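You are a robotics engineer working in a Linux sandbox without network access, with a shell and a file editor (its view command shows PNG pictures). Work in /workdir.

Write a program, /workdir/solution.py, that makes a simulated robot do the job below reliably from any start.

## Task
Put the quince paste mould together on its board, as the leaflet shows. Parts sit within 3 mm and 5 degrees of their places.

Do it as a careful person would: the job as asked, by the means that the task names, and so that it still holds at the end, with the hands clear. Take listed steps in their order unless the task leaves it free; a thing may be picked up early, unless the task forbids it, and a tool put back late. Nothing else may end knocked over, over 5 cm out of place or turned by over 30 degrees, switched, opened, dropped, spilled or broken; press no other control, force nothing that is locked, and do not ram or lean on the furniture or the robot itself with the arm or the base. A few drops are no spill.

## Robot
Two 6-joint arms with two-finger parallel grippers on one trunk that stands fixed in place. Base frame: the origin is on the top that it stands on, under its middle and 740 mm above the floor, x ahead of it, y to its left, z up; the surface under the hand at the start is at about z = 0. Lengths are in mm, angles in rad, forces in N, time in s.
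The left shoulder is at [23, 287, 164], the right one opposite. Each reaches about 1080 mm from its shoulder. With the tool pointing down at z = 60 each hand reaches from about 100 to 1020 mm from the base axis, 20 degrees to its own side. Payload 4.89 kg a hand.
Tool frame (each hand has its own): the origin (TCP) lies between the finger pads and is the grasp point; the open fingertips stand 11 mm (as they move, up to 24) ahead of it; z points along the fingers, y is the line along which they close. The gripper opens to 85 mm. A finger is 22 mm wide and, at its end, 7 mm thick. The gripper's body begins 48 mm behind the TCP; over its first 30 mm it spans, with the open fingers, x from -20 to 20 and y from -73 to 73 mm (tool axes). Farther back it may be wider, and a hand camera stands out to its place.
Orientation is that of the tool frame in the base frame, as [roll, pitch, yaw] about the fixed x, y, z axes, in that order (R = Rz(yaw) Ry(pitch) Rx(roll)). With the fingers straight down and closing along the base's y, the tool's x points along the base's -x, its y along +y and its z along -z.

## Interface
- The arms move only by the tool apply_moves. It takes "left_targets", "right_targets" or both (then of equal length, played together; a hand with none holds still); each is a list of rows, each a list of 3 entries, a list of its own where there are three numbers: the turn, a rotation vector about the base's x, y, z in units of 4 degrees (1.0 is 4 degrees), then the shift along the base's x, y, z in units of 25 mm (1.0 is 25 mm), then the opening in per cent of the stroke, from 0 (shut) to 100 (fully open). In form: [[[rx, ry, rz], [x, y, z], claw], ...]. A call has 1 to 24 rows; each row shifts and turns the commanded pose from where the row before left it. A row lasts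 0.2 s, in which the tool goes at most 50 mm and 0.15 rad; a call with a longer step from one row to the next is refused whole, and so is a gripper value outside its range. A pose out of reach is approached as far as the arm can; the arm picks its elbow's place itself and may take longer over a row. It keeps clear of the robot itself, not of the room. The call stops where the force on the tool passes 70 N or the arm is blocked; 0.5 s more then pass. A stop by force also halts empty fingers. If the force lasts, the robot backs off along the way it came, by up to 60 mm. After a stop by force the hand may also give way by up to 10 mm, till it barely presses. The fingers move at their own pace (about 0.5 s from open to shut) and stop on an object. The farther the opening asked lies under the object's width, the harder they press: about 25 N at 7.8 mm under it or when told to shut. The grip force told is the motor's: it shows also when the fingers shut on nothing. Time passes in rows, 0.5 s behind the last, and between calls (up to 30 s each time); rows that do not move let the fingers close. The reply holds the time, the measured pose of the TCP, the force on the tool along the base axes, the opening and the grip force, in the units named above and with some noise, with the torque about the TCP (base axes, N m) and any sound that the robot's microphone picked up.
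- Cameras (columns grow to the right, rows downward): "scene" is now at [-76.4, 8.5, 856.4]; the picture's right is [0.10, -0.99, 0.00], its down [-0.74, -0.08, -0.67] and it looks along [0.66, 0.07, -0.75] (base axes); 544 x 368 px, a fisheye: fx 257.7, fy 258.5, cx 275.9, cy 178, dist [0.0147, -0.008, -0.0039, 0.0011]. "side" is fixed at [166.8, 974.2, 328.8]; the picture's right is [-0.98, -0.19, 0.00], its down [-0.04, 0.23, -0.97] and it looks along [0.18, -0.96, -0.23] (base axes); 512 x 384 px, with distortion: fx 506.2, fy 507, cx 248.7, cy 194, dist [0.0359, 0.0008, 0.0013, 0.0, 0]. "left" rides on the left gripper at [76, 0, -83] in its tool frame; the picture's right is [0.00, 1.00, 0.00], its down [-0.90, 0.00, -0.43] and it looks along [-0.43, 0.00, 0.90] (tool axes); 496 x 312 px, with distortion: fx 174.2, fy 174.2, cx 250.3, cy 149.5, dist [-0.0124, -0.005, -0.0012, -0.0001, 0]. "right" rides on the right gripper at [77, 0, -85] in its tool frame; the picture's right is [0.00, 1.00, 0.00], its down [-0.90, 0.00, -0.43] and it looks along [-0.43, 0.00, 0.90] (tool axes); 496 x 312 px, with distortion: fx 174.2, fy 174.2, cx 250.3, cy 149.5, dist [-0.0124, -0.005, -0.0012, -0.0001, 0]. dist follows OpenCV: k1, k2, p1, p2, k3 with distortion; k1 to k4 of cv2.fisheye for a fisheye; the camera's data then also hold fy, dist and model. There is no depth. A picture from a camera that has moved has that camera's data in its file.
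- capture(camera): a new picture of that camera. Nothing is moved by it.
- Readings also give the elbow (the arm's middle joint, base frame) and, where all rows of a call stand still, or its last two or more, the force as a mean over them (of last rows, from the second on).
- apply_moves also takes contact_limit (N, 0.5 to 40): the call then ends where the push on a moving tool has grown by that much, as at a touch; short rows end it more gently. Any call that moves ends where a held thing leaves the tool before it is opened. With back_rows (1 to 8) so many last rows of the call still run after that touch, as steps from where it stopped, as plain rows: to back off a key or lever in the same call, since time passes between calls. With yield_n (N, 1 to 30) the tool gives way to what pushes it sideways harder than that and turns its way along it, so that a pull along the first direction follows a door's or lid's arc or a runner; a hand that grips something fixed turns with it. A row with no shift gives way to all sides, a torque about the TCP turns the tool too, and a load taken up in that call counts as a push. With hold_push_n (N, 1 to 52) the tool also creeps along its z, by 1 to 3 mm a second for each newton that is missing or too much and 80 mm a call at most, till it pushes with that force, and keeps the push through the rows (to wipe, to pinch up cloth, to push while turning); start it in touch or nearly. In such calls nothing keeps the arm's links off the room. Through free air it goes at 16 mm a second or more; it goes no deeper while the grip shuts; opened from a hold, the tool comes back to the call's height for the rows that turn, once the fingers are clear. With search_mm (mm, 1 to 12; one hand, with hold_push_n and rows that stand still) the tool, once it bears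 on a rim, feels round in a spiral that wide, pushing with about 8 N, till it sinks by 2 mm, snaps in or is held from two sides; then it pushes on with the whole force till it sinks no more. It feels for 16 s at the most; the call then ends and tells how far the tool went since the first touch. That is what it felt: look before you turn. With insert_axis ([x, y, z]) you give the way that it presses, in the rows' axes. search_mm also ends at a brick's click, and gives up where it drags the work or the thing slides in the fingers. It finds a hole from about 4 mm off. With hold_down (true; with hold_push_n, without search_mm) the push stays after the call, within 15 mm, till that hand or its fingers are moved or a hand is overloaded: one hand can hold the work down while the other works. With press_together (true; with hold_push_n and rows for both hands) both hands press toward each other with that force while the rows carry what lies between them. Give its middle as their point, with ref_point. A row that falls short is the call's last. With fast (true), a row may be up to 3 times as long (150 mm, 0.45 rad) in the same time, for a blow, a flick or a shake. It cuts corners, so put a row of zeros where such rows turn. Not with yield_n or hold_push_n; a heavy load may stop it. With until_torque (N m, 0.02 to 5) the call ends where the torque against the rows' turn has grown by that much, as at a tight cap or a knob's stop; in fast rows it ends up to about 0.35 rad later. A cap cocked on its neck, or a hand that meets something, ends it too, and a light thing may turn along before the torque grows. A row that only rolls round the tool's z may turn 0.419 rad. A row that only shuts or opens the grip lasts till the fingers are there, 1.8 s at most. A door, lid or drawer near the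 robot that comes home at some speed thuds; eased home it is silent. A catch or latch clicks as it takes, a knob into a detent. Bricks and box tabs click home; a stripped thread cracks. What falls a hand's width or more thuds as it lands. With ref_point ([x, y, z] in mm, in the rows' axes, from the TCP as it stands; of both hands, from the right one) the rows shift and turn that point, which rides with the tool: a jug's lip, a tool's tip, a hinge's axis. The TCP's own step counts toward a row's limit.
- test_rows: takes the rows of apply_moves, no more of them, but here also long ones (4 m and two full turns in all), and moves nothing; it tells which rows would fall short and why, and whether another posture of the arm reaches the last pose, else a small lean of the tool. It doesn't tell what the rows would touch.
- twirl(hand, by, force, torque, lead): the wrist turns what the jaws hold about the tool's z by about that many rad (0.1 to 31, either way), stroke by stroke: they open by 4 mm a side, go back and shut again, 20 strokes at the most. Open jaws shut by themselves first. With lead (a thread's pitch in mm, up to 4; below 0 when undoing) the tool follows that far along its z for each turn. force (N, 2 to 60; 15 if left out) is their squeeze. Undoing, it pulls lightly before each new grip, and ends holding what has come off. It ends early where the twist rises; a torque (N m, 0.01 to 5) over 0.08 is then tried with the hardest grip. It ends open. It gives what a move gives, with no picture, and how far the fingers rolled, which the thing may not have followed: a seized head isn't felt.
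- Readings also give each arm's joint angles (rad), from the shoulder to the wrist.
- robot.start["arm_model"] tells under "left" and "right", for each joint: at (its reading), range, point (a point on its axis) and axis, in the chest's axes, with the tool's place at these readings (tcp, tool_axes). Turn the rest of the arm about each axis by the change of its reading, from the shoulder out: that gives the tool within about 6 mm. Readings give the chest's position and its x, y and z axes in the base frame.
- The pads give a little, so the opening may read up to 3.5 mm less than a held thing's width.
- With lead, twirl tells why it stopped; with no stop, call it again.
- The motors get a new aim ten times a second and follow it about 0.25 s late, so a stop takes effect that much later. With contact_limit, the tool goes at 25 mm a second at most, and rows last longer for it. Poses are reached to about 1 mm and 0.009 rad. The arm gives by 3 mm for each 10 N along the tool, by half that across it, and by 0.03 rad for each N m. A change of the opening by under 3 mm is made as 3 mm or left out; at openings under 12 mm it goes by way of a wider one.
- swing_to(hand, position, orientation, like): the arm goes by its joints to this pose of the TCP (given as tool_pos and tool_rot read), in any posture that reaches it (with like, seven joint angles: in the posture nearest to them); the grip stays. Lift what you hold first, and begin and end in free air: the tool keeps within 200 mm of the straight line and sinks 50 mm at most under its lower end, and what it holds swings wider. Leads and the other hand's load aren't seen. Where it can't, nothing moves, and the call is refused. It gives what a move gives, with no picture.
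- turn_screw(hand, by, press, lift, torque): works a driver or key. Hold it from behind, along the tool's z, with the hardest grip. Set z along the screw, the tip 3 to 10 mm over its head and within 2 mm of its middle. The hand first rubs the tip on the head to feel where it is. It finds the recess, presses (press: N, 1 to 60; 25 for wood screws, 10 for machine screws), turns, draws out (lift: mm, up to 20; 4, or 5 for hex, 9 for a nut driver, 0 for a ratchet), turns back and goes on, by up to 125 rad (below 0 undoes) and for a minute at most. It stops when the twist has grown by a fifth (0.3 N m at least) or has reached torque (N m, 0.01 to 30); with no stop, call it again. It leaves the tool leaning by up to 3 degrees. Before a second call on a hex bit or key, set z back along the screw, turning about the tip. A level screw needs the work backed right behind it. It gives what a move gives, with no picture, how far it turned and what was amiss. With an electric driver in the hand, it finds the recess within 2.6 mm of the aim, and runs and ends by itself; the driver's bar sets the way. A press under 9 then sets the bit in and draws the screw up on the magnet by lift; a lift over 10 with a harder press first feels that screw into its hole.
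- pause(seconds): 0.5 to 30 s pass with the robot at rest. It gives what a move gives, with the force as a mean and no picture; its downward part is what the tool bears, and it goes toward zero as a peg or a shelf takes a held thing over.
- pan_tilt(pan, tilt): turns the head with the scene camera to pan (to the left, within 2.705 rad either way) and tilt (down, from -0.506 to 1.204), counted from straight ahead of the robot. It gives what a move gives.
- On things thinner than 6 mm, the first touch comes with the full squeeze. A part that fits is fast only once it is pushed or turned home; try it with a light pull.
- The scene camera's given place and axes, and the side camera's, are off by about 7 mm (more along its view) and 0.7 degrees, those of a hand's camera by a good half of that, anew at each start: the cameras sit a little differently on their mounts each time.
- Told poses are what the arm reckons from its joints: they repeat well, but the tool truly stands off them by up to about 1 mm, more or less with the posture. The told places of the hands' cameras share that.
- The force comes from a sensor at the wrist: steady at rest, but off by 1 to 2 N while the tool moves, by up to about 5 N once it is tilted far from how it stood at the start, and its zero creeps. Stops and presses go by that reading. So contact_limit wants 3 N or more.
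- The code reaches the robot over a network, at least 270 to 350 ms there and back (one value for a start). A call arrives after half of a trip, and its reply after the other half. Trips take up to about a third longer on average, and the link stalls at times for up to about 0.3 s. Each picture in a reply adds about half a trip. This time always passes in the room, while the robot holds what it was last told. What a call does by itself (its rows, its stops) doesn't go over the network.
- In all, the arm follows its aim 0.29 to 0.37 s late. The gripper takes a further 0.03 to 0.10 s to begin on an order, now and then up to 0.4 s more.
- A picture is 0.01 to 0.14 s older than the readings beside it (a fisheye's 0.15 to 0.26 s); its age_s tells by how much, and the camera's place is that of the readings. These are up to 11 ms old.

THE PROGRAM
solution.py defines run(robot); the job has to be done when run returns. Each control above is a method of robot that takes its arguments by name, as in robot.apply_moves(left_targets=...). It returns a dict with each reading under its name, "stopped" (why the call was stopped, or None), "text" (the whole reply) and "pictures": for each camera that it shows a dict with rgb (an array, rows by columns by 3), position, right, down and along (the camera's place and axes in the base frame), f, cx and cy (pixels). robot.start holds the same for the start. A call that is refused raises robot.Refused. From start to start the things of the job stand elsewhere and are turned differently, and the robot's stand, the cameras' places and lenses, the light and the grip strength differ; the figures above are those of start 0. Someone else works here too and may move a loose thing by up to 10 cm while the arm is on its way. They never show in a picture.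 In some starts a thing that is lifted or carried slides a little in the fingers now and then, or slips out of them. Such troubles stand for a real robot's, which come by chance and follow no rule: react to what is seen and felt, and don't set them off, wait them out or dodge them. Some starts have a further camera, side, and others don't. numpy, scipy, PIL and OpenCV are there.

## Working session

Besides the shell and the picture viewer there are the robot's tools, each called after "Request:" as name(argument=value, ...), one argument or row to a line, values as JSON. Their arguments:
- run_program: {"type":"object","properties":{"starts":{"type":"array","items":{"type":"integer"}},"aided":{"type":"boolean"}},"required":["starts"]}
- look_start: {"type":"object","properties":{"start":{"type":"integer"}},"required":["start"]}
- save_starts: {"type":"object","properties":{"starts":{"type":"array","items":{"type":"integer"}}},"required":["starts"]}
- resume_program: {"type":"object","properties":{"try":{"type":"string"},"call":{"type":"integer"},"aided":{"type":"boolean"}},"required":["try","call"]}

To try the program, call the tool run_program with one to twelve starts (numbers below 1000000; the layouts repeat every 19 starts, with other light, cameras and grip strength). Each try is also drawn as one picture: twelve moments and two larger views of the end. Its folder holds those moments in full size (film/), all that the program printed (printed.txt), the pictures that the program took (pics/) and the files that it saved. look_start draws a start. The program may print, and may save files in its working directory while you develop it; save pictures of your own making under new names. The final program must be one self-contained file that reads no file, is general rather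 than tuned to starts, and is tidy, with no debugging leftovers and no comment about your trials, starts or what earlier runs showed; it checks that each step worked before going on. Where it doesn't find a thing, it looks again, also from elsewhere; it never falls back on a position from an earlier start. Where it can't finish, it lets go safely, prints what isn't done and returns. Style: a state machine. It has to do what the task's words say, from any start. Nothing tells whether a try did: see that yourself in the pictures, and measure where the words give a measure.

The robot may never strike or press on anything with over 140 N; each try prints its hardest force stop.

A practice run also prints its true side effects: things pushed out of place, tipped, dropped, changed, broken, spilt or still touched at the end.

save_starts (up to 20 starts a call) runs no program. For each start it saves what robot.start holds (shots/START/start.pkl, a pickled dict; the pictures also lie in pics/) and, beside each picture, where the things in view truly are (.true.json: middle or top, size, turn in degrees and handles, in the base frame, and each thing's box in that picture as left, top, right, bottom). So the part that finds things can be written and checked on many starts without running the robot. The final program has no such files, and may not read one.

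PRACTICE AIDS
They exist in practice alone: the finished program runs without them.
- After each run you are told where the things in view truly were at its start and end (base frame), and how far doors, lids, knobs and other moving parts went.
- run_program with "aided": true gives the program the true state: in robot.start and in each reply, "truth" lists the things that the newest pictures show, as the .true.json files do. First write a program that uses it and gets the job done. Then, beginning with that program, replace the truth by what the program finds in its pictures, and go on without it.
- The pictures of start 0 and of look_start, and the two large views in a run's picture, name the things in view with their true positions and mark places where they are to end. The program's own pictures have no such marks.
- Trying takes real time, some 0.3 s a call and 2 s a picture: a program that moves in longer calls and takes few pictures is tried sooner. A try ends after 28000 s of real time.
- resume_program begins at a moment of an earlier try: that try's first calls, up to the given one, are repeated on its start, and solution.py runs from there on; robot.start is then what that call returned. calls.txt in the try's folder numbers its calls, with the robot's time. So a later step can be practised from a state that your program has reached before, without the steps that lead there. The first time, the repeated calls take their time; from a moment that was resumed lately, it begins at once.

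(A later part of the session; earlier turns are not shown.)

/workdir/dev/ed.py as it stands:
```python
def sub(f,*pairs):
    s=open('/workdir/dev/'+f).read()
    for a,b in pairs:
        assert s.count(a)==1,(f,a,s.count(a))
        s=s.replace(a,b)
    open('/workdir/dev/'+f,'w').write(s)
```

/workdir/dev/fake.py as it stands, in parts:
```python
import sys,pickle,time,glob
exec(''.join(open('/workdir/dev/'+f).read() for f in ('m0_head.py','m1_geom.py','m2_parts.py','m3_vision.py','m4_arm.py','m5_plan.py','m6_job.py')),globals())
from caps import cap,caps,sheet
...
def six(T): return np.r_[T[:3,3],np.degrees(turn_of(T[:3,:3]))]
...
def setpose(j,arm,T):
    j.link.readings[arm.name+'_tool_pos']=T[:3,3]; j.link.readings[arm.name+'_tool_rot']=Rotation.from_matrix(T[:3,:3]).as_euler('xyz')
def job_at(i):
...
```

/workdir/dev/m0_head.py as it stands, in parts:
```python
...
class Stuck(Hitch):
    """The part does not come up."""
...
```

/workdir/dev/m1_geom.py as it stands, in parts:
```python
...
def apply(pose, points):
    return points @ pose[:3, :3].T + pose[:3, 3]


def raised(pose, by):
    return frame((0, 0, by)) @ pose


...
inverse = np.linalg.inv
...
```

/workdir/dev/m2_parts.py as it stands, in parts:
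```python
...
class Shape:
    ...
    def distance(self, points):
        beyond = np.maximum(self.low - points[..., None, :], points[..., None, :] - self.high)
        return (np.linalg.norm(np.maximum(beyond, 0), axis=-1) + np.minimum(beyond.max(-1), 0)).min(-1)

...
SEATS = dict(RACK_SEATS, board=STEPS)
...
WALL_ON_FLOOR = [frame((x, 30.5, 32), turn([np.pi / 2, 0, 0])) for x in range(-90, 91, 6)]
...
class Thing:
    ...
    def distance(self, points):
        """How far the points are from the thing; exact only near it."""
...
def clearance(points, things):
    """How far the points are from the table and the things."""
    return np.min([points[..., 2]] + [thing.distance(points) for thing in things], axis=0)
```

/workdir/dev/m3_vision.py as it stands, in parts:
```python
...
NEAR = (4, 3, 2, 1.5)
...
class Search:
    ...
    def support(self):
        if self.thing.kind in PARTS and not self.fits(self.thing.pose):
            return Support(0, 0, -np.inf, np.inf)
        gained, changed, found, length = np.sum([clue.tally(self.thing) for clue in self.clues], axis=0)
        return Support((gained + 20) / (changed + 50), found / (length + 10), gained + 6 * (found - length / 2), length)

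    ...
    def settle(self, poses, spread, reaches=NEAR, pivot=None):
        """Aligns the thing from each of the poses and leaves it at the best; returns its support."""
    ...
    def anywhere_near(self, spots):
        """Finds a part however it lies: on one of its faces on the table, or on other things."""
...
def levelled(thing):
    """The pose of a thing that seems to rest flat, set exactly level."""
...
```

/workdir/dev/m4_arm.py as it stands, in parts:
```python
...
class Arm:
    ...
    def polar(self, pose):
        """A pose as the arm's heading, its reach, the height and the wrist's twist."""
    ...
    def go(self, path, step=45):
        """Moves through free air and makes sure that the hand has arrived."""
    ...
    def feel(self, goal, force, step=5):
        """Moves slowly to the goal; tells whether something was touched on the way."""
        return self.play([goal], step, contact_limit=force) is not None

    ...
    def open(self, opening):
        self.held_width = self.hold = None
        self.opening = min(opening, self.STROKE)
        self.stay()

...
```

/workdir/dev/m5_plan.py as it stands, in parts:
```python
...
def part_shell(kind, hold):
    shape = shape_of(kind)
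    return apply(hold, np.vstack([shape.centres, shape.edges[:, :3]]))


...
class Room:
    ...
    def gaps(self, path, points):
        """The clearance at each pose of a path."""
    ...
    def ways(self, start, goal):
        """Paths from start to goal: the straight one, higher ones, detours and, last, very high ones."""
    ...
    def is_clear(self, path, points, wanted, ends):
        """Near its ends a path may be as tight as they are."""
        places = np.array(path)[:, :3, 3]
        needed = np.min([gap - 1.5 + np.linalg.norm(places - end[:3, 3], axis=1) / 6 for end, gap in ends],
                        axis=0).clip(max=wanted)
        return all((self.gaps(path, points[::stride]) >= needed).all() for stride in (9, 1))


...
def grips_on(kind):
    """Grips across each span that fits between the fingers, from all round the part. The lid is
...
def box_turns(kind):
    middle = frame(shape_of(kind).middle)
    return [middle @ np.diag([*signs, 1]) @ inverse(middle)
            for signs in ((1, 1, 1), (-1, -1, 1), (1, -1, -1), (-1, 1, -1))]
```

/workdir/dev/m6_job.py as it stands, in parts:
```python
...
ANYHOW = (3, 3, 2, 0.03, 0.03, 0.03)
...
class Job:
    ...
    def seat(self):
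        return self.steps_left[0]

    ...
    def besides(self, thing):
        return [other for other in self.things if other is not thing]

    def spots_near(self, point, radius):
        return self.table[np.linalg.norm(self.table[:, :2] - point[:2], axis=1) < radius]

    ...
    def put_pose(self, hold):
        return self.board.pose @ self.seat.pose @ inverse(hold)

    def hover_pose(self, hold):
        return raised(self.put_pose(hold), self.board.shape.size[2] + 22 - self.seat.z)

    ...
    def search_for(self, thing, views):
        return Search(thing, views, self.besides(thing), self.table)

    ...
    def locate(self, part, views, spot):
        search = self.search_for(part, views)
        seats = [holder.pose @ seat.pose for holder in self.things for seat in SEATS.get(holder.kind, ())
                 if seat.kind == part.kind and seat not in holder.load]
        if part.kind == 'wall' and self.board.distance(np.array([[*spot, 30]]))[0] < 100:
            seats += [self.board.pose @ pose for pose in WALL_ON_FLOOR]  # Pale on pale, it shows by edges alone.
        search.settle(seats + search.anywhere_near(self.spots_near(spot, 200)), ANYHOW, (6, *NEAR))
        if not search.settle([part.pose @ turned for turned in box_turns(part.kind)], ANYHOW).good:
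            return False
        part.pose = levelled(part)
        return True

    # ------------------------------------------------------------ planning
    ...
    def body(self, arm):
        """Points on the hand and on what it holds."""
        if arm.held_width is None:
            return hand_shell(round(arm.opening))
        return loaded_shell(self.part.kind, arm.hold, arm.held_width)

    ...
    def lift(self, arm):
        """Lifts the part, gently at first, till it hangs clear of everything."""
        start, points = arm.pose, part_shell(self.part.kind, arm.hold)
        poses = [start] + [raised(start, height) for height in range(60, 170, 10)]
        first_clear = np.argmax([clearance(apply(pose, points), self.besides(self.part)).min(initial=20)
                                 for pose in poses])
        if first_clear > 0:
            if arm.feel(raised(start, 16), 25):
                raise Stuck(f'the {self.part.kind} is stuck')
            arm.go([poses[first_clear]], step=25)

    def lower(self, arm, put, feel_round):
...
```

View /workdir/v/a.png

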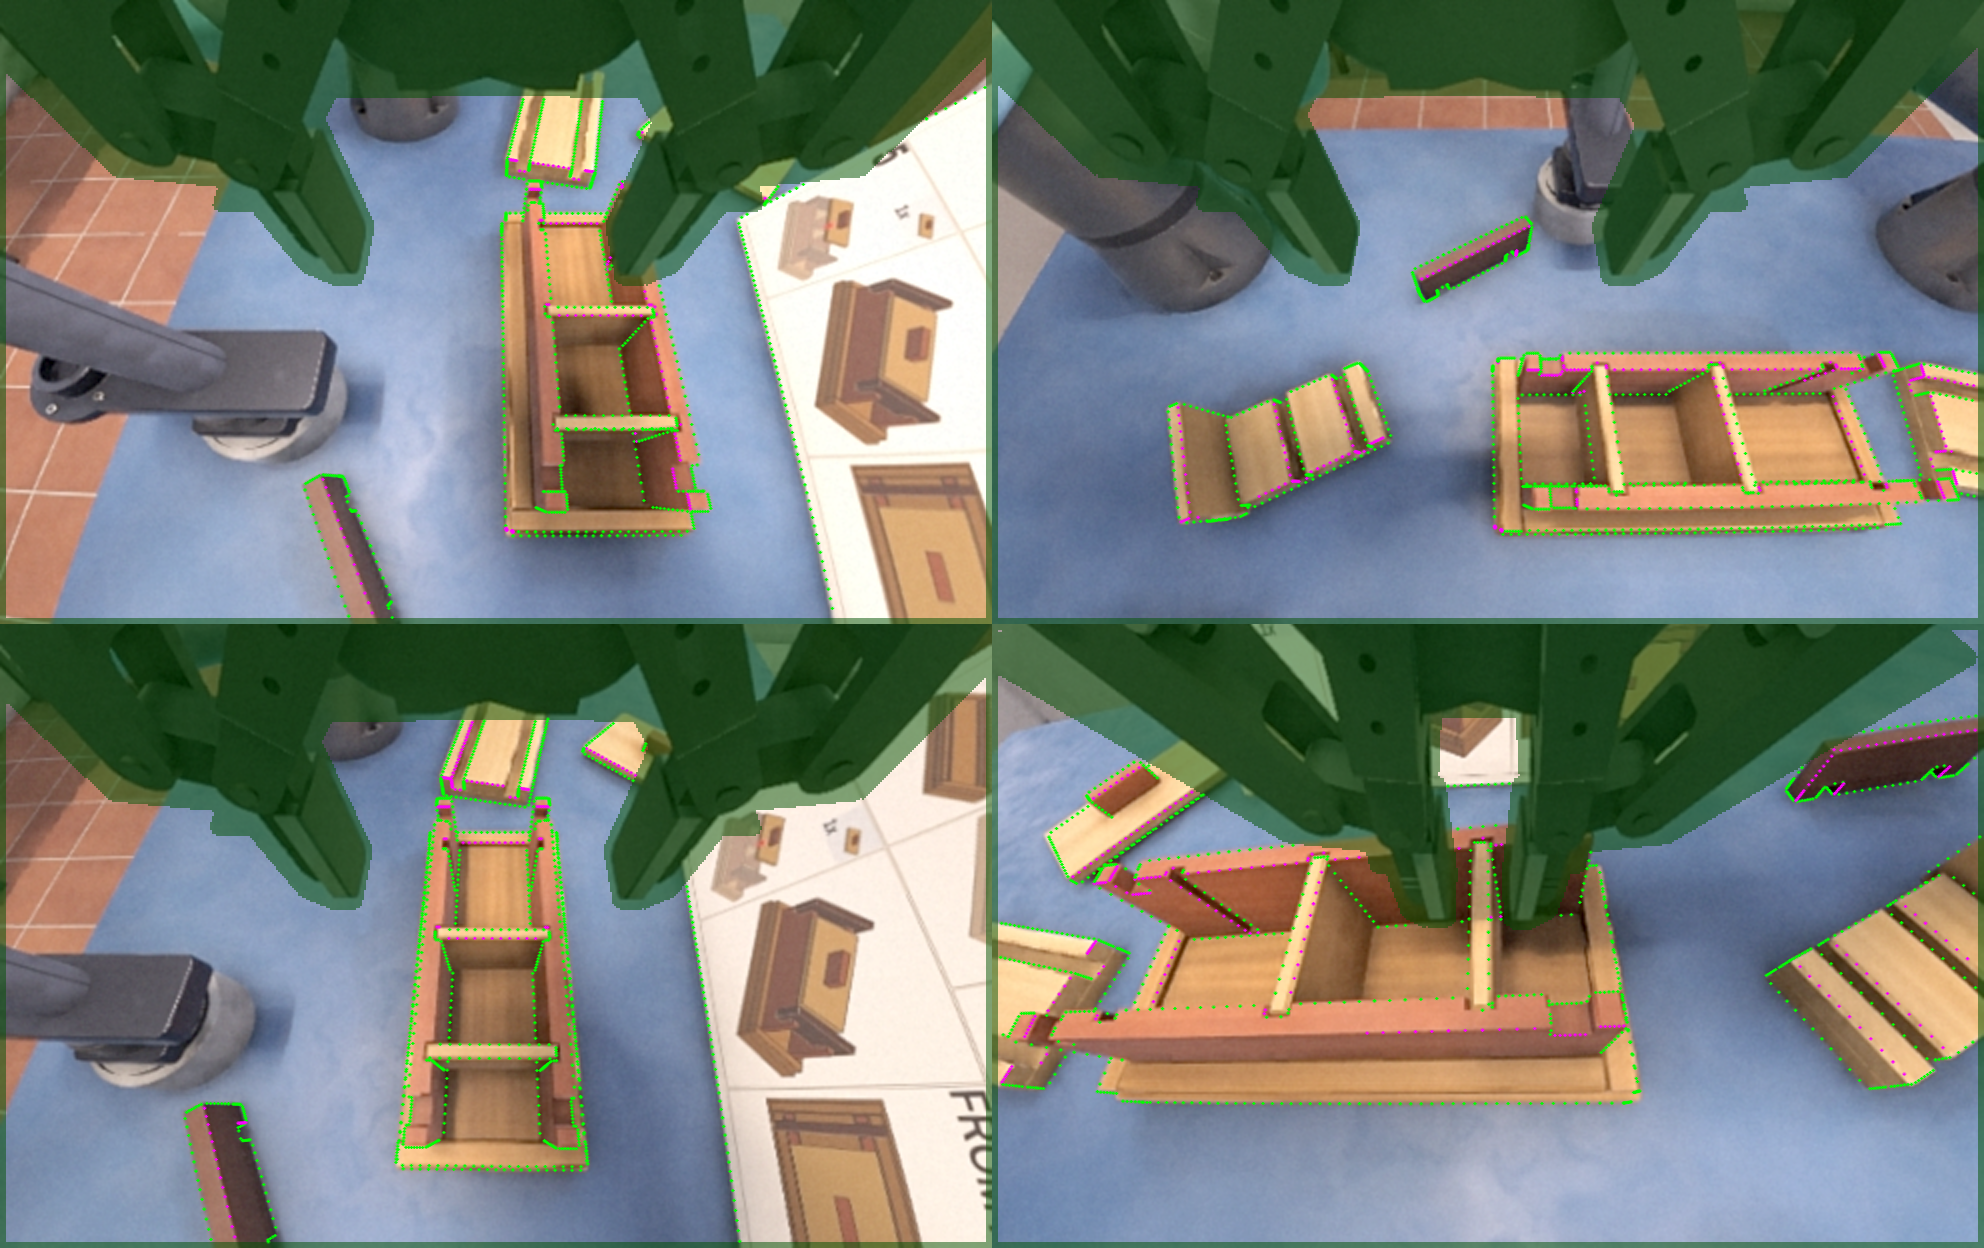

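```bash
cd /workdir/dev; cat > e12.py <<'EOF'
from ed import sub
sub('m6_job.py',
("""        search = self.search_for(part, views)
        seats = [holder.pose @ seat.pose for holder in self.things for seat in SEATS.get(holder.kind, ())
                 if seat.kind == part.kind and seat not in holder.load]
        if part.kind == 'wall' and self.board.distance(np.array([[*spot, 30]]))[0] < 100:
            seats += [self.board.pose @ pose for pose in WALL_ON_FLOOR]  # Pale on pale, it shows by edges alone.
        search.settle(seats + search.anywhere_near(self.spots_near(spot, 200)), ANYHOW, (6, *NEAR))
        if not search.settle([part.pose @ turned for turned in box_turns(part.kind)], ANYHOW).good:
            return False
        part.pose = levelled(part)
        return True
""",'''        """Finds the part in the pictures. A free seat that fits nearly as well as any other pose is
        taken, for the slots let a part stand in that way only."""
        search = self.search_for(part, views)
        seats = [holder.pose @ seat.pose for holder in self.things for seat in SEATS.get(holder.kind, ())
                 if seat.kind == part.kind and seat not in holder.load]
        poses = seats + search.anywhere_near(self.spots_near(spot, 200))
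        if part.kind == 'wall' and self.board.distance(np.array([[*spot, 30]]))[0] < 100:
            poses += [self.board.pose @ pose for pose in WALL_ON_FLOOR]  # Pale on pale, it shows by edges alone.
        search.settle(poses, ANYHOW, (6, *NEAR))
        loose, pose = search.settle([part.pose @ turned for turned in box_turns(part.kind)], ANYHOW), part.pose
        seated = search.settle(seats, ANYHOW)
        if seated.total < 1.3 or seated.merit < 0.75 * loose.merit:
            part.pose = pose
        part.pose = levelled(part)
        return search.support().good
'''))
EOF
python3 e12.py; cat > t30.py <<'EOF'
from fake import *
j=job_at('032_start167:14'); arm=j.arms[0]; part=j.part
for g in grips_on('side'):
    if g.from_top and abs(g.tool[0,3]-12)<.1 and abs(g.tool[2,3]-60.4)<.1 and g.tool[0,0]>0.99: grip=g
tool=part.pose@grip.tool; setpose(j,arm,tool); arm.hold=inverse(grip.tool); arm.held_width=12
print('put',arm.polar(j.put_pose(arm.hold)),np.radians(160),'start',arm.polar(tool)); j.lift(arm); print(six(arm.pose))
room=j.room(arm); pts=j.body(arm); goal=j.hover_pose(arm.hold); ends=(arm.pose,goal); eg=room.gaps(ends,pts); print(eg,six(goal))
for up in (0,40):
    e=(raised(arm.pose,up),goal); print([k for k,p in enumerate(room.ways(*e)) if room.is_clear(p,pts,10,zip(e,room.gaps(e,pts)))])
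EOF
python3 t30.py; grep -E "^13[0-9]|^12[6-9]" ../runs/032_start167/calls.txt | cut -c1-200 | head; python3 t28.py 032_start163@0, 032_start166 029_start133 2>&1 | tail
```

```text
put [ -0.6 495.1  80.4   2.1] 2.792526803190927 start [  0.6 178.5  72.1  -2.7]
[283.1 410.5 132.1 155.2  91.1   0. ]
[-3.8 25.2] [ 402.4   38.   172.4  127.2 -127.4   -0. ]
[]
[0, 1, 5, 6, 7, 8, 9, 10, 14, 15, 16, 17, 18, 19, 20, 22, 23, 24, 25, 26, 27, 28]
126 189.2 s apply_moves
127 189.6 s capture
128 191.1 s apply_moves
129 194.2 s apply_moves
130 195.6 s apply_moves
131 197.5 s apply_moves
132 198.9 s apply_moves
133 199.3 s test_rows
134 204.1 s apply_moves
135 204.4 s capture
032_start163 0 34 wall True c=0.78 e=0.95 m=1362 [259.9 -28.2  58.5] err [-0.1  0.8 -0.5] 11
029_start133 1 39 wall True c=0.76 e=0.84 m=1630 [355.3 -14.   53. ] err [-2.7 -1.   3. ] 11
1 bad of 14
```

```bash
cd /workdir/dev; cat > e13.py <<'EOF'
from ed import sub
sub('m6_job.py',
("""        poses = [start] + [raised(start, height) for height in range(60, 170, 10)]
        first_clear = np.argmax([clearance(apply(pose, points), self.besides(self.part)).min(initial=20)
                                 for pose in poses])
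        if first_clear > 0:
            if arm.feel(raised(start, 16), 25):
                raise Stuck(f'the {self.part.kind} is stuck')
            arm.go([poses[first_clear]], step=25)
""","""        if clearance(apply(start, points), self.besides(self.part)).min() > 20:
            return
        if arm.feel(raised(start, 16), 25):
            raise Stuck(f'the {self.part.kind} is stuck')
        poses = [raised(start, height) for height in range(60, 170, 10)]
        arm.go([poses[self.room(arm).gaps(poses, points).clip(max=20).argmax()]], step=25)
"""))
EOF
python3 e13.py; python3 t30.py; grep -B3 -A12 HITCH ../runs/032_start166/log.txt | cut -c1-200; python3 - <<'EOF'
import re,glob
# real slips so far: where did they happen
for f in sorted(glob.glob('/workdir/runs/0[23]*/log.txt')):
    L=open(f).read().split('\n')
    for i,l in enumerate(L):
        if 'HITCH Slipped' in l and not any('DROP' in x for x in L[max(0,i-8):i]): print(f[14:26],l[:150])
EOF
```

```text
put [ -0.6 495.1  80.4   2.1] 2.792526803190927 start [  0.6 178.5  72.1  -2.7]
[283.1 410.5 132.1 155.2  91.1   0. ]
[-3.8 25.2] [ 402.4   38.   172.4  127.2 -127.4   -0. ]
[]
[0, 1, 5, 6, 7, 8, 9, 10, 14, 15, 16, 17, 18, 19, 20, 22, 23, 24, 25, 26, 27, 28]
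427   bar n=1 v=3 c=0.81 e=0.96 m=6333 x=503 at [ 445.3 -294.1   21. ] d [ 0.4 -0.3  0.7 -0.3 -0.3  0.1] err [ 0.3 -0.1  0. ] tilt 0
433   shut 14.0 [-1.6, 1.2, 2.0]
436   move {} stopped in row 2 (right hand): the held thing left the tool; the commanded pose is now the measured one [ 444.7 -294.2  105.1] [0.0, 0.5, -1.4] 0.0 
436 HITCH Slipped('the right hand has lost its part') ['pick:1132', 'lift:1571', '_go2:1693', 'go:771', 'play:766', 'send:752', 'check_hold:745']
436 BACK_OFF
438 SEARCH
442   cap 52 right
445   cap 53 right
449   cap 54 right
452   cap 55 right
456   cap 56 right
456   leaflet n=1 v=5 c=0.65 e=0.94 m=38219 x=1036 at [613.1 -50.2 132.6] d [ 1.3  0.2  0.1  0.   0.  -0. ] 
456   lid n=1 v=5 c=0.83 e=0.84 m=631 x=58 at [536.3 308.7  19. ] d [-3.8  0.   0.   0.   0.   0.3] err [1.3 3.7 0. ] tilt 0
456   bar n=11 v=5 c=0.76 e=0.94 m=7326 x=822 at [ 444.7 -294.    21. ] d [ 133.7 -406.8  -66.     0.    -1.   131.7] err [ 0.7  0.  -0. ] tilt 0
456   bar n=4 v=5 c=0.76 e=0.94 m=7315 x=822 at [ 444.7 -294.    21. ] d [   0.    -0.1   -0.     0.1   -0.1 -180. ] err [ 0.7  0.  -0. ] tilt 0
456   cpu 7.2
027_start105 494 HITCH Slipped('the left hand has lost its part') ['back_off:1214', 'put_down:1577', 'lift:1547', '_go2:1669', 'go:759', 'play:754', '_s2:1689', 's
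027_start107 543 HITCH Slipped('the right hand has lost its part') ['pick:1117', 'lift:1547', '_go2:1669', 'go:759', 'play:754', '_s2:1689', 'send:740', 'check_hol
027_start113 683 HITCH Slipped('the right hand has lost its part') ['hand_over:1124', 'travel:1531', '_go2:1669', 'go:759', 'play:754', '_s2:1689', 'send:740', 'ch
029_start134 378 HITCH Slipped('the left hand has lost its part') ['hand_over:1125', 'travel:1535', '_go2:1674', 'go:760', 'play:755', '_s2:1699', 'send:741', 'che
030_start148 170 HITCH Slipped('the left hand has lost its part') ['insert:1174', 'lift:1566', '_go2:1688', 'go:771', 'play:766', '_s2:1713', 'send:752', 'check_ho
030_start148 286 HITCH Slipped('the left hand has lost its part') ['hand_over:1142', 'travel:1548', '_go2:1688', 'go:771', 'play:766', '_s2:1713', 'send:752', 'che
032_start163 306 HITCH Slipped('the right hand has lost its part') ['insert:1172', '_l:1677', 'lower:1582', 'feel:781', 'play:766', 'send:752', 'check_hold:745']
032_start166 436 HITCH Slipped('the right hand has lost its part') ['pick:1132', 'lift:1571', '_go2:1693', 'go:771', 'play:766', 'send:752', 'check_hold:745']
```

```bash
cd /workdir/dev; python3 - <<'EOF'
from ed import sub
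sub('m6_job.py',
("""        start, points = arm.pose, part_shell(self.part.kind, arm.hold)
        if clearance(apply(start, points), self.besides(self.part)).min() > 20:
""","""        start = arm.pose
        if clearance(part_shell(self.part.kind, start @ arm.hold), self.besides(self.part)).min() > 20:
"""),
("self.room(arm).gaps(poses, points).clip(max=20).argmax()","self.room(arm).gaps(poses, self.body(arm)).clip(max=20).argmax()"))
EOF
python3 t30.py; awk '$1>=140 && $1<=300' ../runs/030_start148/log.txt | grep -vE " cap |n=1 v=[25]" | cut -c1-210 | head -50
```

```text
put [ -0.6 495.1  80.4   2.1] 2.792526803190927 start [  0.6 178.5  72.1  -2.7]
[283.1 410.5 132.1 155.2  91.1   0. ]
[-3.8 25.2] [ 402.4   38.   172.4  127.2 -127.4   -0. ]
[]
[0, 1, 5, 6, 7, 8, 9, 10, 14, 15, 16, 17, 18, 19, 20, 22, 23, 24, 25, 26, 27, 28]
143   move {'contact_limit': 5} stopped in row 9 (left hand): the force on the tool changed by as much as was asked; the commanded pose now lies on the row's line, as far along as the tool got [402.8  49.9 111.
147   move {'contact_limit': 5} stopped in row 9 (left hand): the force on the tool changed by as much as was asked; the commanded pose now lies on the row's line, as far along as the tool got [403.6  48.9 110.
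150   move {'contact_limit': 5} stopped in row 7 (left hand): the force on the tool changed by as much as was asked; the commanded pose now lies on the row's line, as far along as the tool got [403.1  51.6 113.
154   move {'contact_limit': 5} stopped in row 10 (left hand): the force on the tool changed by as much as was asked; the commanded pose now lies on the row's line, as far along as the tool got [403.4  48.8 109
158   move {'contact_limit': 5} stopped in row 7 (left hand): the force on the tool changed by as much as was asked; the commanded pose now lies on the row's line, as far along as the tool got [403.6  51.6 114.
162   move {'contact_limit': 5} stopped in row 9 (left hand): the force on the tool changed by as much as was asked; the commanded pose now lies on the row's line, as far along as the tool got [403.1  50.5 111.
163   move {'hold_push_n': 10, 'insert_axis': [0, 0, -1]} None [403.2  50.3 111.5] [-1.4, 0.6, 7.8] 11.9 
167   move {'hold_push_n': 12, 'insert_axis': [0, 0, -1], 'search_mm': 3} stopped in row 3 (left hand): it sank and bears again, or is held from two sides; the commanded pose is now the measured one [403.3  51.
167   lowered side False [ 1.4 -0.   6.5] slid 18.3
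170   move {} stopped in row 2 (left hand): the held thing left the tool; the commanded pose is now the measured one [403.2  51.4 165.1] [0.3, -0.2, -0.5] 0.0 
170 HITCH Slipped('the left hand has lost its part') ['insert:1174', 'lift:1566', '_go2:1688', 'go:771', 'play:766', '_s2:1713', 'send:752', 'check_hold:745']
170 BACK_OFF
173 SEARCH
190   side n=13 v=5 c=0.97 e=0.85 m=41425 x=1557 at [350.9  51.1  32.5] d [ -0.9 -16.4  10.8  87.3  -0.2   0. ] err [-0.1  0.1 -1.5] tilt 90
190   side n=4 v=5 c=0.97 e=0.86 m=41404 x=1549 at [350.9  51.2  32.4] d [-0.1 -0.5 -0.  -0.7  0.   0.1] err [-0.1  0.2 -1.6] tilt 90
190   cpu 10.3
190 CHOOSE
190   plan left 10.4 top False w 70.0 [   0.    12.2   35.     0.   127.3 -127.3] tilt 3 lean 0
216   board n=1 v=1 c=0.81 e=0.90 m=6185 x=708 at [367.1  48.5  17. ] d [ 1.6  6.4 -0.   0.   0.  -0. ] 
240   lid n=1 v=6 c=0.89 e=0.86 m=7724 x=502 at [524.  380.5  19. ] d [ 2.4  1.8  0.   0.   0.  -0.1] err [2.  2.5 0. ] tilt 0
240   short_rack n=1 v=6 c=0.83 e=0.92 m=8152 x=872 at [ 207.7 -244.    36.5] d [-5.7 -0.3  0.   0.   0.  -0.4] 
240   bar n=1 v=6 c=0.81 e=0.83 m=2222 x=173 at [ 566.5 -292.3   21. ] d [-5.  -3.4  0.   0.   0.   1.7] err [-1.5  2.7  0. ] tilt 0
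240   bar n=1 v=6 c=0.71 e=0.86 m=2427 x=398 at [ 470.4 -243.1   21. ] d [ 5.4 -4.6  0.   0.   0.  -1.8] err [-0.6 -0.1  0. ] tilt 0
240   mount right [ 4.6  3.3  0.9 -0.   0.1  0.2] board [361.1  52.6   0.   -0.   -0.  -90. ]
240 CHOOSE
251   plan left 10.4 top False w 70.0 [   0.    12.2   35.     0.   127.3 -127.3] tilt 3 lean 0
251 INSPECT
264   plan left 10.4 top False w 70.0 [   0.    12.2   35.     0.   127.3 -127.3] tilt 3 lean 0
264 PICK
269   side n=1 v=1 c=0.91 e=0.85 m=22620 x=201 at [349.6  52.6  38. ] d [-0.2 -0.9  1.7 -0.   0.3  0.5] err [-1.4  1.6  4. ] tilt 90
269   side n=1 v=3 c=0.90 e=0.65 m=44560 x=959 at [349.7  52.9  37.8] d [-0.4 -0.3 -0.1 -0.1  0.  -0.1] err [-1.3  1.9  3.8] tilt 90
274   shut 69.8 [-0.3, 0.3, 3.6]
277 HAND_OVER
281   side n=1 v=1 c=0.89 e=0.59 m=24625 x=126 at [360.3 286.1 166.9] d [ 0.1 -0.7 -0.5  0.  -0.1  0.1] err [-0.7  2.1  2.9] tilt 93
281   side n=5 v=1 c=0.95 e=0.89 m=25536 x=141 at [359.2 285.2 162.6] d [ 0.1 -2.1  0.9 -0.  -0.   0.3] err [-1.8  1.2 -1.4] tilt 93
286   move {} stopped in row 16 (left hand): the held thing left the tool; the commanded pose is now the measured one [183.7  11.2 212.6] [0.3, 0.4, -0.4] 0.0 
286 HITCH Slipped('the left hand has lost its part') ['hand_over:1142', 'travel:1548', '_go2:1688', 'go:771', 'play:766', '_s2:1713', 'send:752', 'check_hold:745']
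286 BACK_OFF
289 SEARCH
```

```bash
cd /workdir/dev; awk '$1>=85 && $1<=143' ../runs/030_start148/log.txt | sed 's/stopped in row.*tool got//' | cut -c1-170; cat > t31.py <<'EOF'
import re,glob,collections
C=collections.Counter()
for f in sorted(glob.glob('/workdir/runs/0[23]*/log.txt')):
    for l in open(f):
        w=l.split()
        if w[1]=='lowered':
            s=float(w[-1]); C[w[2],abs(s)>2.5,w[3]]+=1
            if w[3]=='False': print(f[14:26],l.strip())
print(sorted(C.items()))
EOF
python3 t31.py
```

```text
87   cap 10 left
87   side n=1 v=1 c=0.84 e=0.83 m=4956 x=112 at [402.4  49.7  90.1] d [ 0.7 -0.6 -1.1 -0.  -0.1 -0.1] err [-0.6 -1.3  1.1] tilt 1
87   side n=5 v=1 c=0.86 e=0.88 m=5018 x=115 at [402.4  49.8  88.2] d [ 0.5 -0.6 -0.1 -0.  -0.  -0.1] err [-0.6 -1.2 -0.8] tilt 1
87   board n=1 v=1 c=0.92 e=0.87 m=18841 x=342 at [360.5  50.   17. ] d [ 0.  -0.2  0.   0.   0.  -0. ] 
90   move {'contact_limit': 5}  [402.1  50.6 106.3] [0.1, 0.0, 0.6] 11.9 
93   move {'contact_limit': 5}  [403.2  49.6 106.3] [0.1, 0.0, 0.4] 11.9 
95   move {'contact_limit': 5}  [402.6  50.9 106.2] [0.0, 0.0, 1.7] 11.9 
98   move {'contact_limit': 5}  [402.3  49.5 106.1] [-0.1, 1.0, 0.7] 11.9 
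101   move {'contact_limit': 5}  [402.4  51.5 106.3] [0.7, -0.5, 0.3] 11.9 
103   move {'contact_limit': 5}  [402.4  51.5 106.3] [0.6, -0.7, -0.4] 11.9 
105   move {'hold_push_n': 10, 'insert_axis': [0, 0, -1]} None [402.5  51.4 106.3] [-1.6, 1.5, 10.2] 11.9 
105   lowered side False [-0.8 -0.  24.7] slid 1.1
110   cap 11 left
110   side n=1 v=1 c=0.57 e=0.45 m=3169 x=128 at [402.6  48.2  90.1] d [ 1.5  0.7 -0.3 -0.  -0.1 -0. ] err [ 0.6 -1.8 24.1] tilt 0
110   side n=5 v=1 c=0.82 e=0.62 m=4057 x=140 at [401.9  48.7  74. ] d [  1.    0.  -13.4  -0.   -0.1  -0. ] err [-0.1 -1.3  8. ] tilt 0
110   board n=1 v=1 c=0.89 e=0.85 m=18835 x=345 at [360.5  50.1  17. ] d [-0. -0.  0.  0.  0.  0.] 
114   move {'contact_limit': 5}  [402.5  51.2 114.3] [0.2, 0.3, -0.7] 11.9 
118   move {'contact_limit': 5}  [402.4  49.8 112.3] [1.0, -2.1, 0.4] 11.9 
121   move {'contact_limit': 5}  [402.6  53.2 113. ] [-0.4, 0.1, 1.2] 11.9 
126   move {'contact_limit': 5}  [402.6  50.1 107.7] [0.5, 0.1, -1.0] 11.9 
129   move {'contact_limit': 5}  [402.6  53.1 117. ] [0.1, 0.2, -1.0] 11.9 
132   move {'contact_limit': 5}  [402.5  51.7 113.6] [-0.1, 0.3, -1.1] 11.9 
134   move {'hold_push_n': 10, 'insert_axis': [0, 0, -1]} None [403.1  51.6 112.7] [-1.9, 2.2, 10.6] 11.9 
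134   lowered side False [-0.   0.4 14.7] slid 17.6
138   cap 12 left
138   side n=1 v=1 c=0.87 e=0.90 m=4445 x=126 at [401.6  51.   89.9] d [-1.1 -0.6 -0.7 -0.  -0.  -0.1] err [-0.4 -2.   6.9] tilt 3
138   side n=5 v=1 c=0.88 e=0.90 m=4437 x=131 at [401.6  51.1  87.4] d [-1.3 -0.6 -0.2 -0.   0.1 -0. ] err [-0.4 -1.9  4.4] tilt 3
138   board n=1 v=1 c=0.89 e=0.84 m=16983 x=367 at [360.7  50.1  17. ] d [-0.1  0.2  0.   0.   0.  -0. ] 
143   move {'contact_limit': 5}  [402.8  49.9 111.6] [0.1, -0.8, 0.5] 11.9 
028_start114 275   lowered side False [ 0.7  1.8 13.4] slid 0.8
029_start133 203   lowered side False [ 0.3 -0.5  5.5] slid 0.6
029_start134 120   lowered side False [ 0.1 -0.   5.4] slid 0.3
029_start144 210   lowered side False [-0.1 -0.2  5.6] slid 1.1
029_start144 222   lowered side False [-0.4 -0.3  5.4] slid 1.6
030_start148 105   lowered side False [-0.8 -0.  24.7] slid 1.1
030_start148 134   lowered side False [-0.   0.4 14.7] slid 17.6
030_start148 167   lowered side False [ 1.4 -0.   6.5] slid 18.3
030_start153 112   lowered side False [ 1.1 -0.1  5.9] slid -0.4
030_start153 128   lowered side False [-0.4 -0.5  5.8] slid -0.8
031_start158 661   lowered bar False [-0.3  0.1 19.3] slid 1.2
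032_start160 108   lowered side False [1.2 0.1 5.7] slid -0.5
032_start161 116   lowered side False [ 0.3 -0.4  5.2] slid -0.3
032_start162 103   lowered side False [-1.5 -0.3  5.3] slid 9.7
032_start162 115   lowered side False [-1.8 -0.3  5.3] slid 9.0
032_start168 178   lowered side False [-0.  -0.6  9.7] slid 0.1
032_start169 160   lowered side False [ 0.9 -0.2  5. ] slid 0.6
032_start170 188   lowered side False [ 0.9 -0.5  6.4] slid -1.0
032_start170 221   lowered side False [-0.2 -0.5  9.4] slid -2.8
[(('bar', False, 'False'), 1), (('bar', False, 'True'), 73), (('bar', True, 'True'), 14), (('lid', False, 'True'), 37), (('lid', True, 'True'), 6), (('side', False, 'False'), 13), (('side', False, 'True'), 90), (('side', True, 'False'), 5), (('side', True, 'True'), 24), (('wall', False, 'True'), 130), (('wall', True, 'True'), 17)]
```

```bash
cd /workdir/dev; cat > ins2.py <<'EOF'
import sys,re,glob
kind=sys.argv[1]
for r in sorted(sum([glob.glob(f'/workdir/runs/{a}*') for a in sys.argv[2:]],[])):
    zs=[];hold=[];st=''
    for l in open(r+'/log.txt'):
        w=l.split()
        if w[1].isupper(): st=w[1]; zs=[]; hold=[]
        if st!='INSERT': continue
        if w[1]=='move':
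            m=re.findall(r'\[([^\]]*)\]',l.split('} ')[1]); zs.append(('S' if 'search' in l else 'P' if 'hold_push' in l else 'F',[float(x) for x in m[0].split()]))
        elif ' n=1' in l: hold.append(re.sub(r' +',' ',l[l.index(' err ')+1:].strip() if ' err ' in l else l[l.index(' at ')+4:l.index(' d ')]))
        if w[1]=='lowered':
            e=[float(x) for x in re.search(r'\[(.*)\]',l)[1].split()]
            if w[2]==kind and zs and len(zs)>1:
                z0=zs[-1][1][2]-e[2]; y0=zs[0][1][1]
                print(r[-3:],w[3][0],e,'sl',w[-1],' '.join(f'{k}{p[2]-z0:.1f}({p[1]-y0:.1f})' for k,p in zs),'|',hold[0])
            zs=[]; hold=[]
EOF
python3 ins2.py side 032 031
```

```text
154 T [-1.1, -0.3, 0.0] sl -0.1 F7.1(0.0) F6.6(-0.1) F5.5(-1.7) P1.7(-0.9) P0.0(-0.9) | err [-0.7 -0.3 -0.1] tilt 1
155 T [0.9, -0.2, 4.3] sl 0.8 F10.5(0.0) F9.8(-1.6) F10.8(1.1) F10.2(-1.7) F10.3(1.7) F10.4(-0.1) P4.9(-1.0) P4.3(-1.1) | err [-0.5 0.3 -0.1] tilt 1
155 T [0.3, -0.1, -0.7] sl 0.3 F6.8(0.0) P-0.7(0.3) | err [-0.9 -0.1 -0.4] tilt 1
158 T [-0.6, -0.8, -0.6] sl 0.5 F7.8(0.0) F10.6(0.8) P-0.6(-0.8) | err [ 1.3 0. -0.4] tilt 0
159 T [-2.1, -0.0, 1.5] sl -0.4 F7.1(0.0) F8.4(1.9) F6.9(-0.8) F8.5(3.5) P1.5(-1.2) | err [-1.5 -1.5 1. ] tilt 0
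159 T [1.5, -0.6, 1.5] sl -1.4 F11.7(0.0) P1.5(-1.6) | err [-1.5 -1. 0.6] tilt 0
160 F [1.2, 0.1, 5.7] sl -0.5 F5.8(0.0) P5.7(0.0) | err [-0.5 0.2 0. ] tilt 1
160 T [2.5, 0.2, 0.4] sl -1.0 F6.8(0.0) F6.2(-0.9) F7.0(1.7) P0.4(-1.4) | err [-0.3 -0.4 0. ] tilt 2
160 T [0.3, -0.2, -0.1] sl -0.3 F4.5(0.0) P-0.1(-0.2) | err [ 0.3 -0.4 0.2] tilt 0
161 F [0.3, -0.4, 5.2] sl -0.3 F10.1(0.0) F10.2(-1.9) F5.2(-0.6) P5.2(-0.6) | err [-0. 0.2 -0.5] tilt 0
161 T [1.8, -0.3, 0.8] sl -1.9 F6.6(0.0) F6.7(-0.2) F7.6(1.8) P0.8(0.0) | err [-0.2 -1.1 0.5] tilt 2
162 F [-1.5, -0.3, 5.3] sl 9.7 F5.3(0.0) P5.3(0.0) | err [ 1.6 -1.4 7.6] tilt 0
162 F [-1.8, -0.3, 5.3] sl 9.0 F5.3(0.0) P5.3(0.0) | err [ 0.2 -2.2 0.6] tilt 3
162 T [-0.9, -0.8, -0.4] sl 8.8 F5.9(0.0) P5.8(0.0) S-0.4(0.4) | err [ 0.1 -2.2 0.2] tilt 3
162 T [-0.9, -0.3, 1.1] sl 2.4 F7.4(0.0) F8.0(-0.5) P1.1(0.6) | err [ 0.4 -0.5 1.8] tilt 3
164 T [0.1, -0.3, 0.7] sl 0.5 F10.9(0.0) F12.3(-1.8) F10.8(0.5) F13.4(-2.5) F11.6(1.4) P0.7(-0.1) | err [-0.8 -1.1 0.7] tilt 0
165 T [0.9, 0.1, -2.2] sl 5.1 F8.2(0.0) F8.4(-0.9) F8.9(1.1) F9.8(-1.8) F8.7(2.5) F8.8(-0.1) P2.9(-0.6) P-2.2(-0.4) | err [ 0.2 -0.2 1.7] tilt 1
166 T [2.2, -0.2, -0.2] sl 0.4 F10.3(0.0) F10.8(-1.0) F10.4(1.0) P-0.2(-1.5) | err [-1.2 -0.4 -0.3] tilt 1
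167 T [-0.7, -0.5, -0.8] sl -0.1 F10.1(0.0) F10.4(-1.5) P-0.8(0.5) | err [-0.3 0.5 -0.1] tilt 0
168 T [-0.8, 0.2, 0.1] sl 0.7 F4.5(0.0) P0.1(1.3) | err [ 0.3 -1.8 -0.6] tilt 1
168 F [-0.0, -0.6, 9.7] sl 0.1 F10.1(0.0) F9.9(-0.9) F10.2(0.7) F9.8(-2.2) F11.6(2.4) F9.6(0.3) P9.7(0.3) | err [-0.1 -1.2 -1.2] tilt 1
168 T [1.1, -0.5, -0.7] sl -0.2 F9.8(0.0) P-0.7(-0.8) | err [ 0.9 -1.1 -0.6] tilt 1
169 F [0.9, -0.2, 5.0] sl 0.6 F5.1(0.0) P5.0(0.1) | err [-0.9 -0.3 0. ] tilt 0
169 T [2.0, 0.0, 0.4] sl 0.1 F6.1(0.0) P0.4(-0.6) | err [-1.5 -0.5 0.4] tilt 3
170 T [-1.6, -0.3, -0.3] sl 0.3 F9.9(0.0) F9.4(1.2) F5.3(-1.5) P1.9(-0.8) P-0.3(-0.6) | err [ 0.5 -0.9 -0.4] tilt 0
170 F [0.9, -0.5, 6.4] sl -1.0 F10.6(0.0) F10.7(-1.7) F12.4(1.3) F11.0(-2.3) F12.4(2.3) F10.8(0.4) P7.5(-0.5) P6.4(-0.7) | err [ 0.1 -1.4 -0.2] tilt 0
170 F [-0.2, -0.5, 9.4] sl -2.8 F8.8(0.0) F8.8(0.4) F9.8(3.2) F8.0(-0.8) F9.6(3.8) F9.4(1.5) P9.4(1.6) | err [ 0.5 -1.9 2.4] tilt 3
170 T [2.2, -0.5, 2.0] sl -3.8 F10.1(0.0) F9.7(-0.2) F10.4(1.7) F9.8(-0.9) F10.5(3.4) F9.8(0.1) P9.8(0.2) S2.0(-1.0) | err [ 0.5 -3. 3.3] tilt 3
```

```bash
cd /workdir; ls dev runs | head -120; wc -l dev/m*.py; cat dev/build.sh
```

```text
dev:
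a2_parts.py
a6_job.py
build.sh
caps.py
cols.pkl
d7_dev.py
d8_drop.py
d8b.py
d9_resume.py
e10.py
e11.py
e12.py
e13.py
e4.py
e5.py
e6.py
e7.py
e8.py
e9.py
ed.py
fake.py
gauss.pkl
ins.py
ins2.py
layouts.json
m0_head.py
m1_geom.py
m2_parts.py
m3_vision.py
m4_arm.py
m5_plan.py
m6_job.py
meas.py
mkresume.py
mont.py
mounts.pkl
mounts.py
mounts0.pkl
old
shapefit.py
t1.py
t10.py
t11.py
t12.py
t13.py
t14.py
t15.py
t16.py
t17.py
t18.py
t19.py
t2.py
t20.py
t21.py
t26.py
t27.py
t28.py
t29.py
t3.py
t30.py
t31.py
t4.py
t5.py
t6.py
t7.py
t8.py
t9.py
vt.py

runs:
018_start40
019_start38
019_start39
019_start41
019_start42
019_start43
019_start44
019_start45
019_start46
019_start47
019_start48
019_start49
019_start51
020_start41
020_start42
020_start43
020_start44
020_start49
020_start51
021_start52
021_start53
021_start54
021_start55
022_start57
022_start58
022_start59
022_start64
022_start65
022_start66
022_start67
022_start69
022_start75
023_start0
024_start0
025_start76
025_start77
025_start78
025_start83
025_start84
025_start85
025_start86
025_start94
026_start83
026_start84
026_start85
026_start94
027_start103
027_start105
027_start107
   33 dev/m0_head.py
   53 dev/m1_geom.py
  158 dev/m2_parts.py
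  393 dev/m3_vision.py
  168 dev/m4_arm.py
  176 dev/m5_plan.py
  646 dev/m6_job.py
   19 dev/meas.py
   16 dev/mkresume.py
   16 dev/mont.py
   13 dev/mounts.py
 1691 total
#!/bin/bash
cd /workdir/dev; cat m0_head.py m1_geom.py m2_parts.py m3_vision.py m4_arm.py m5_plan.py m6_job.py "$@" > ../solution.py; python3 -c "import ast;ast.parse(open('/workdir/solution.py').read())"; wc -l ../solution.py
```

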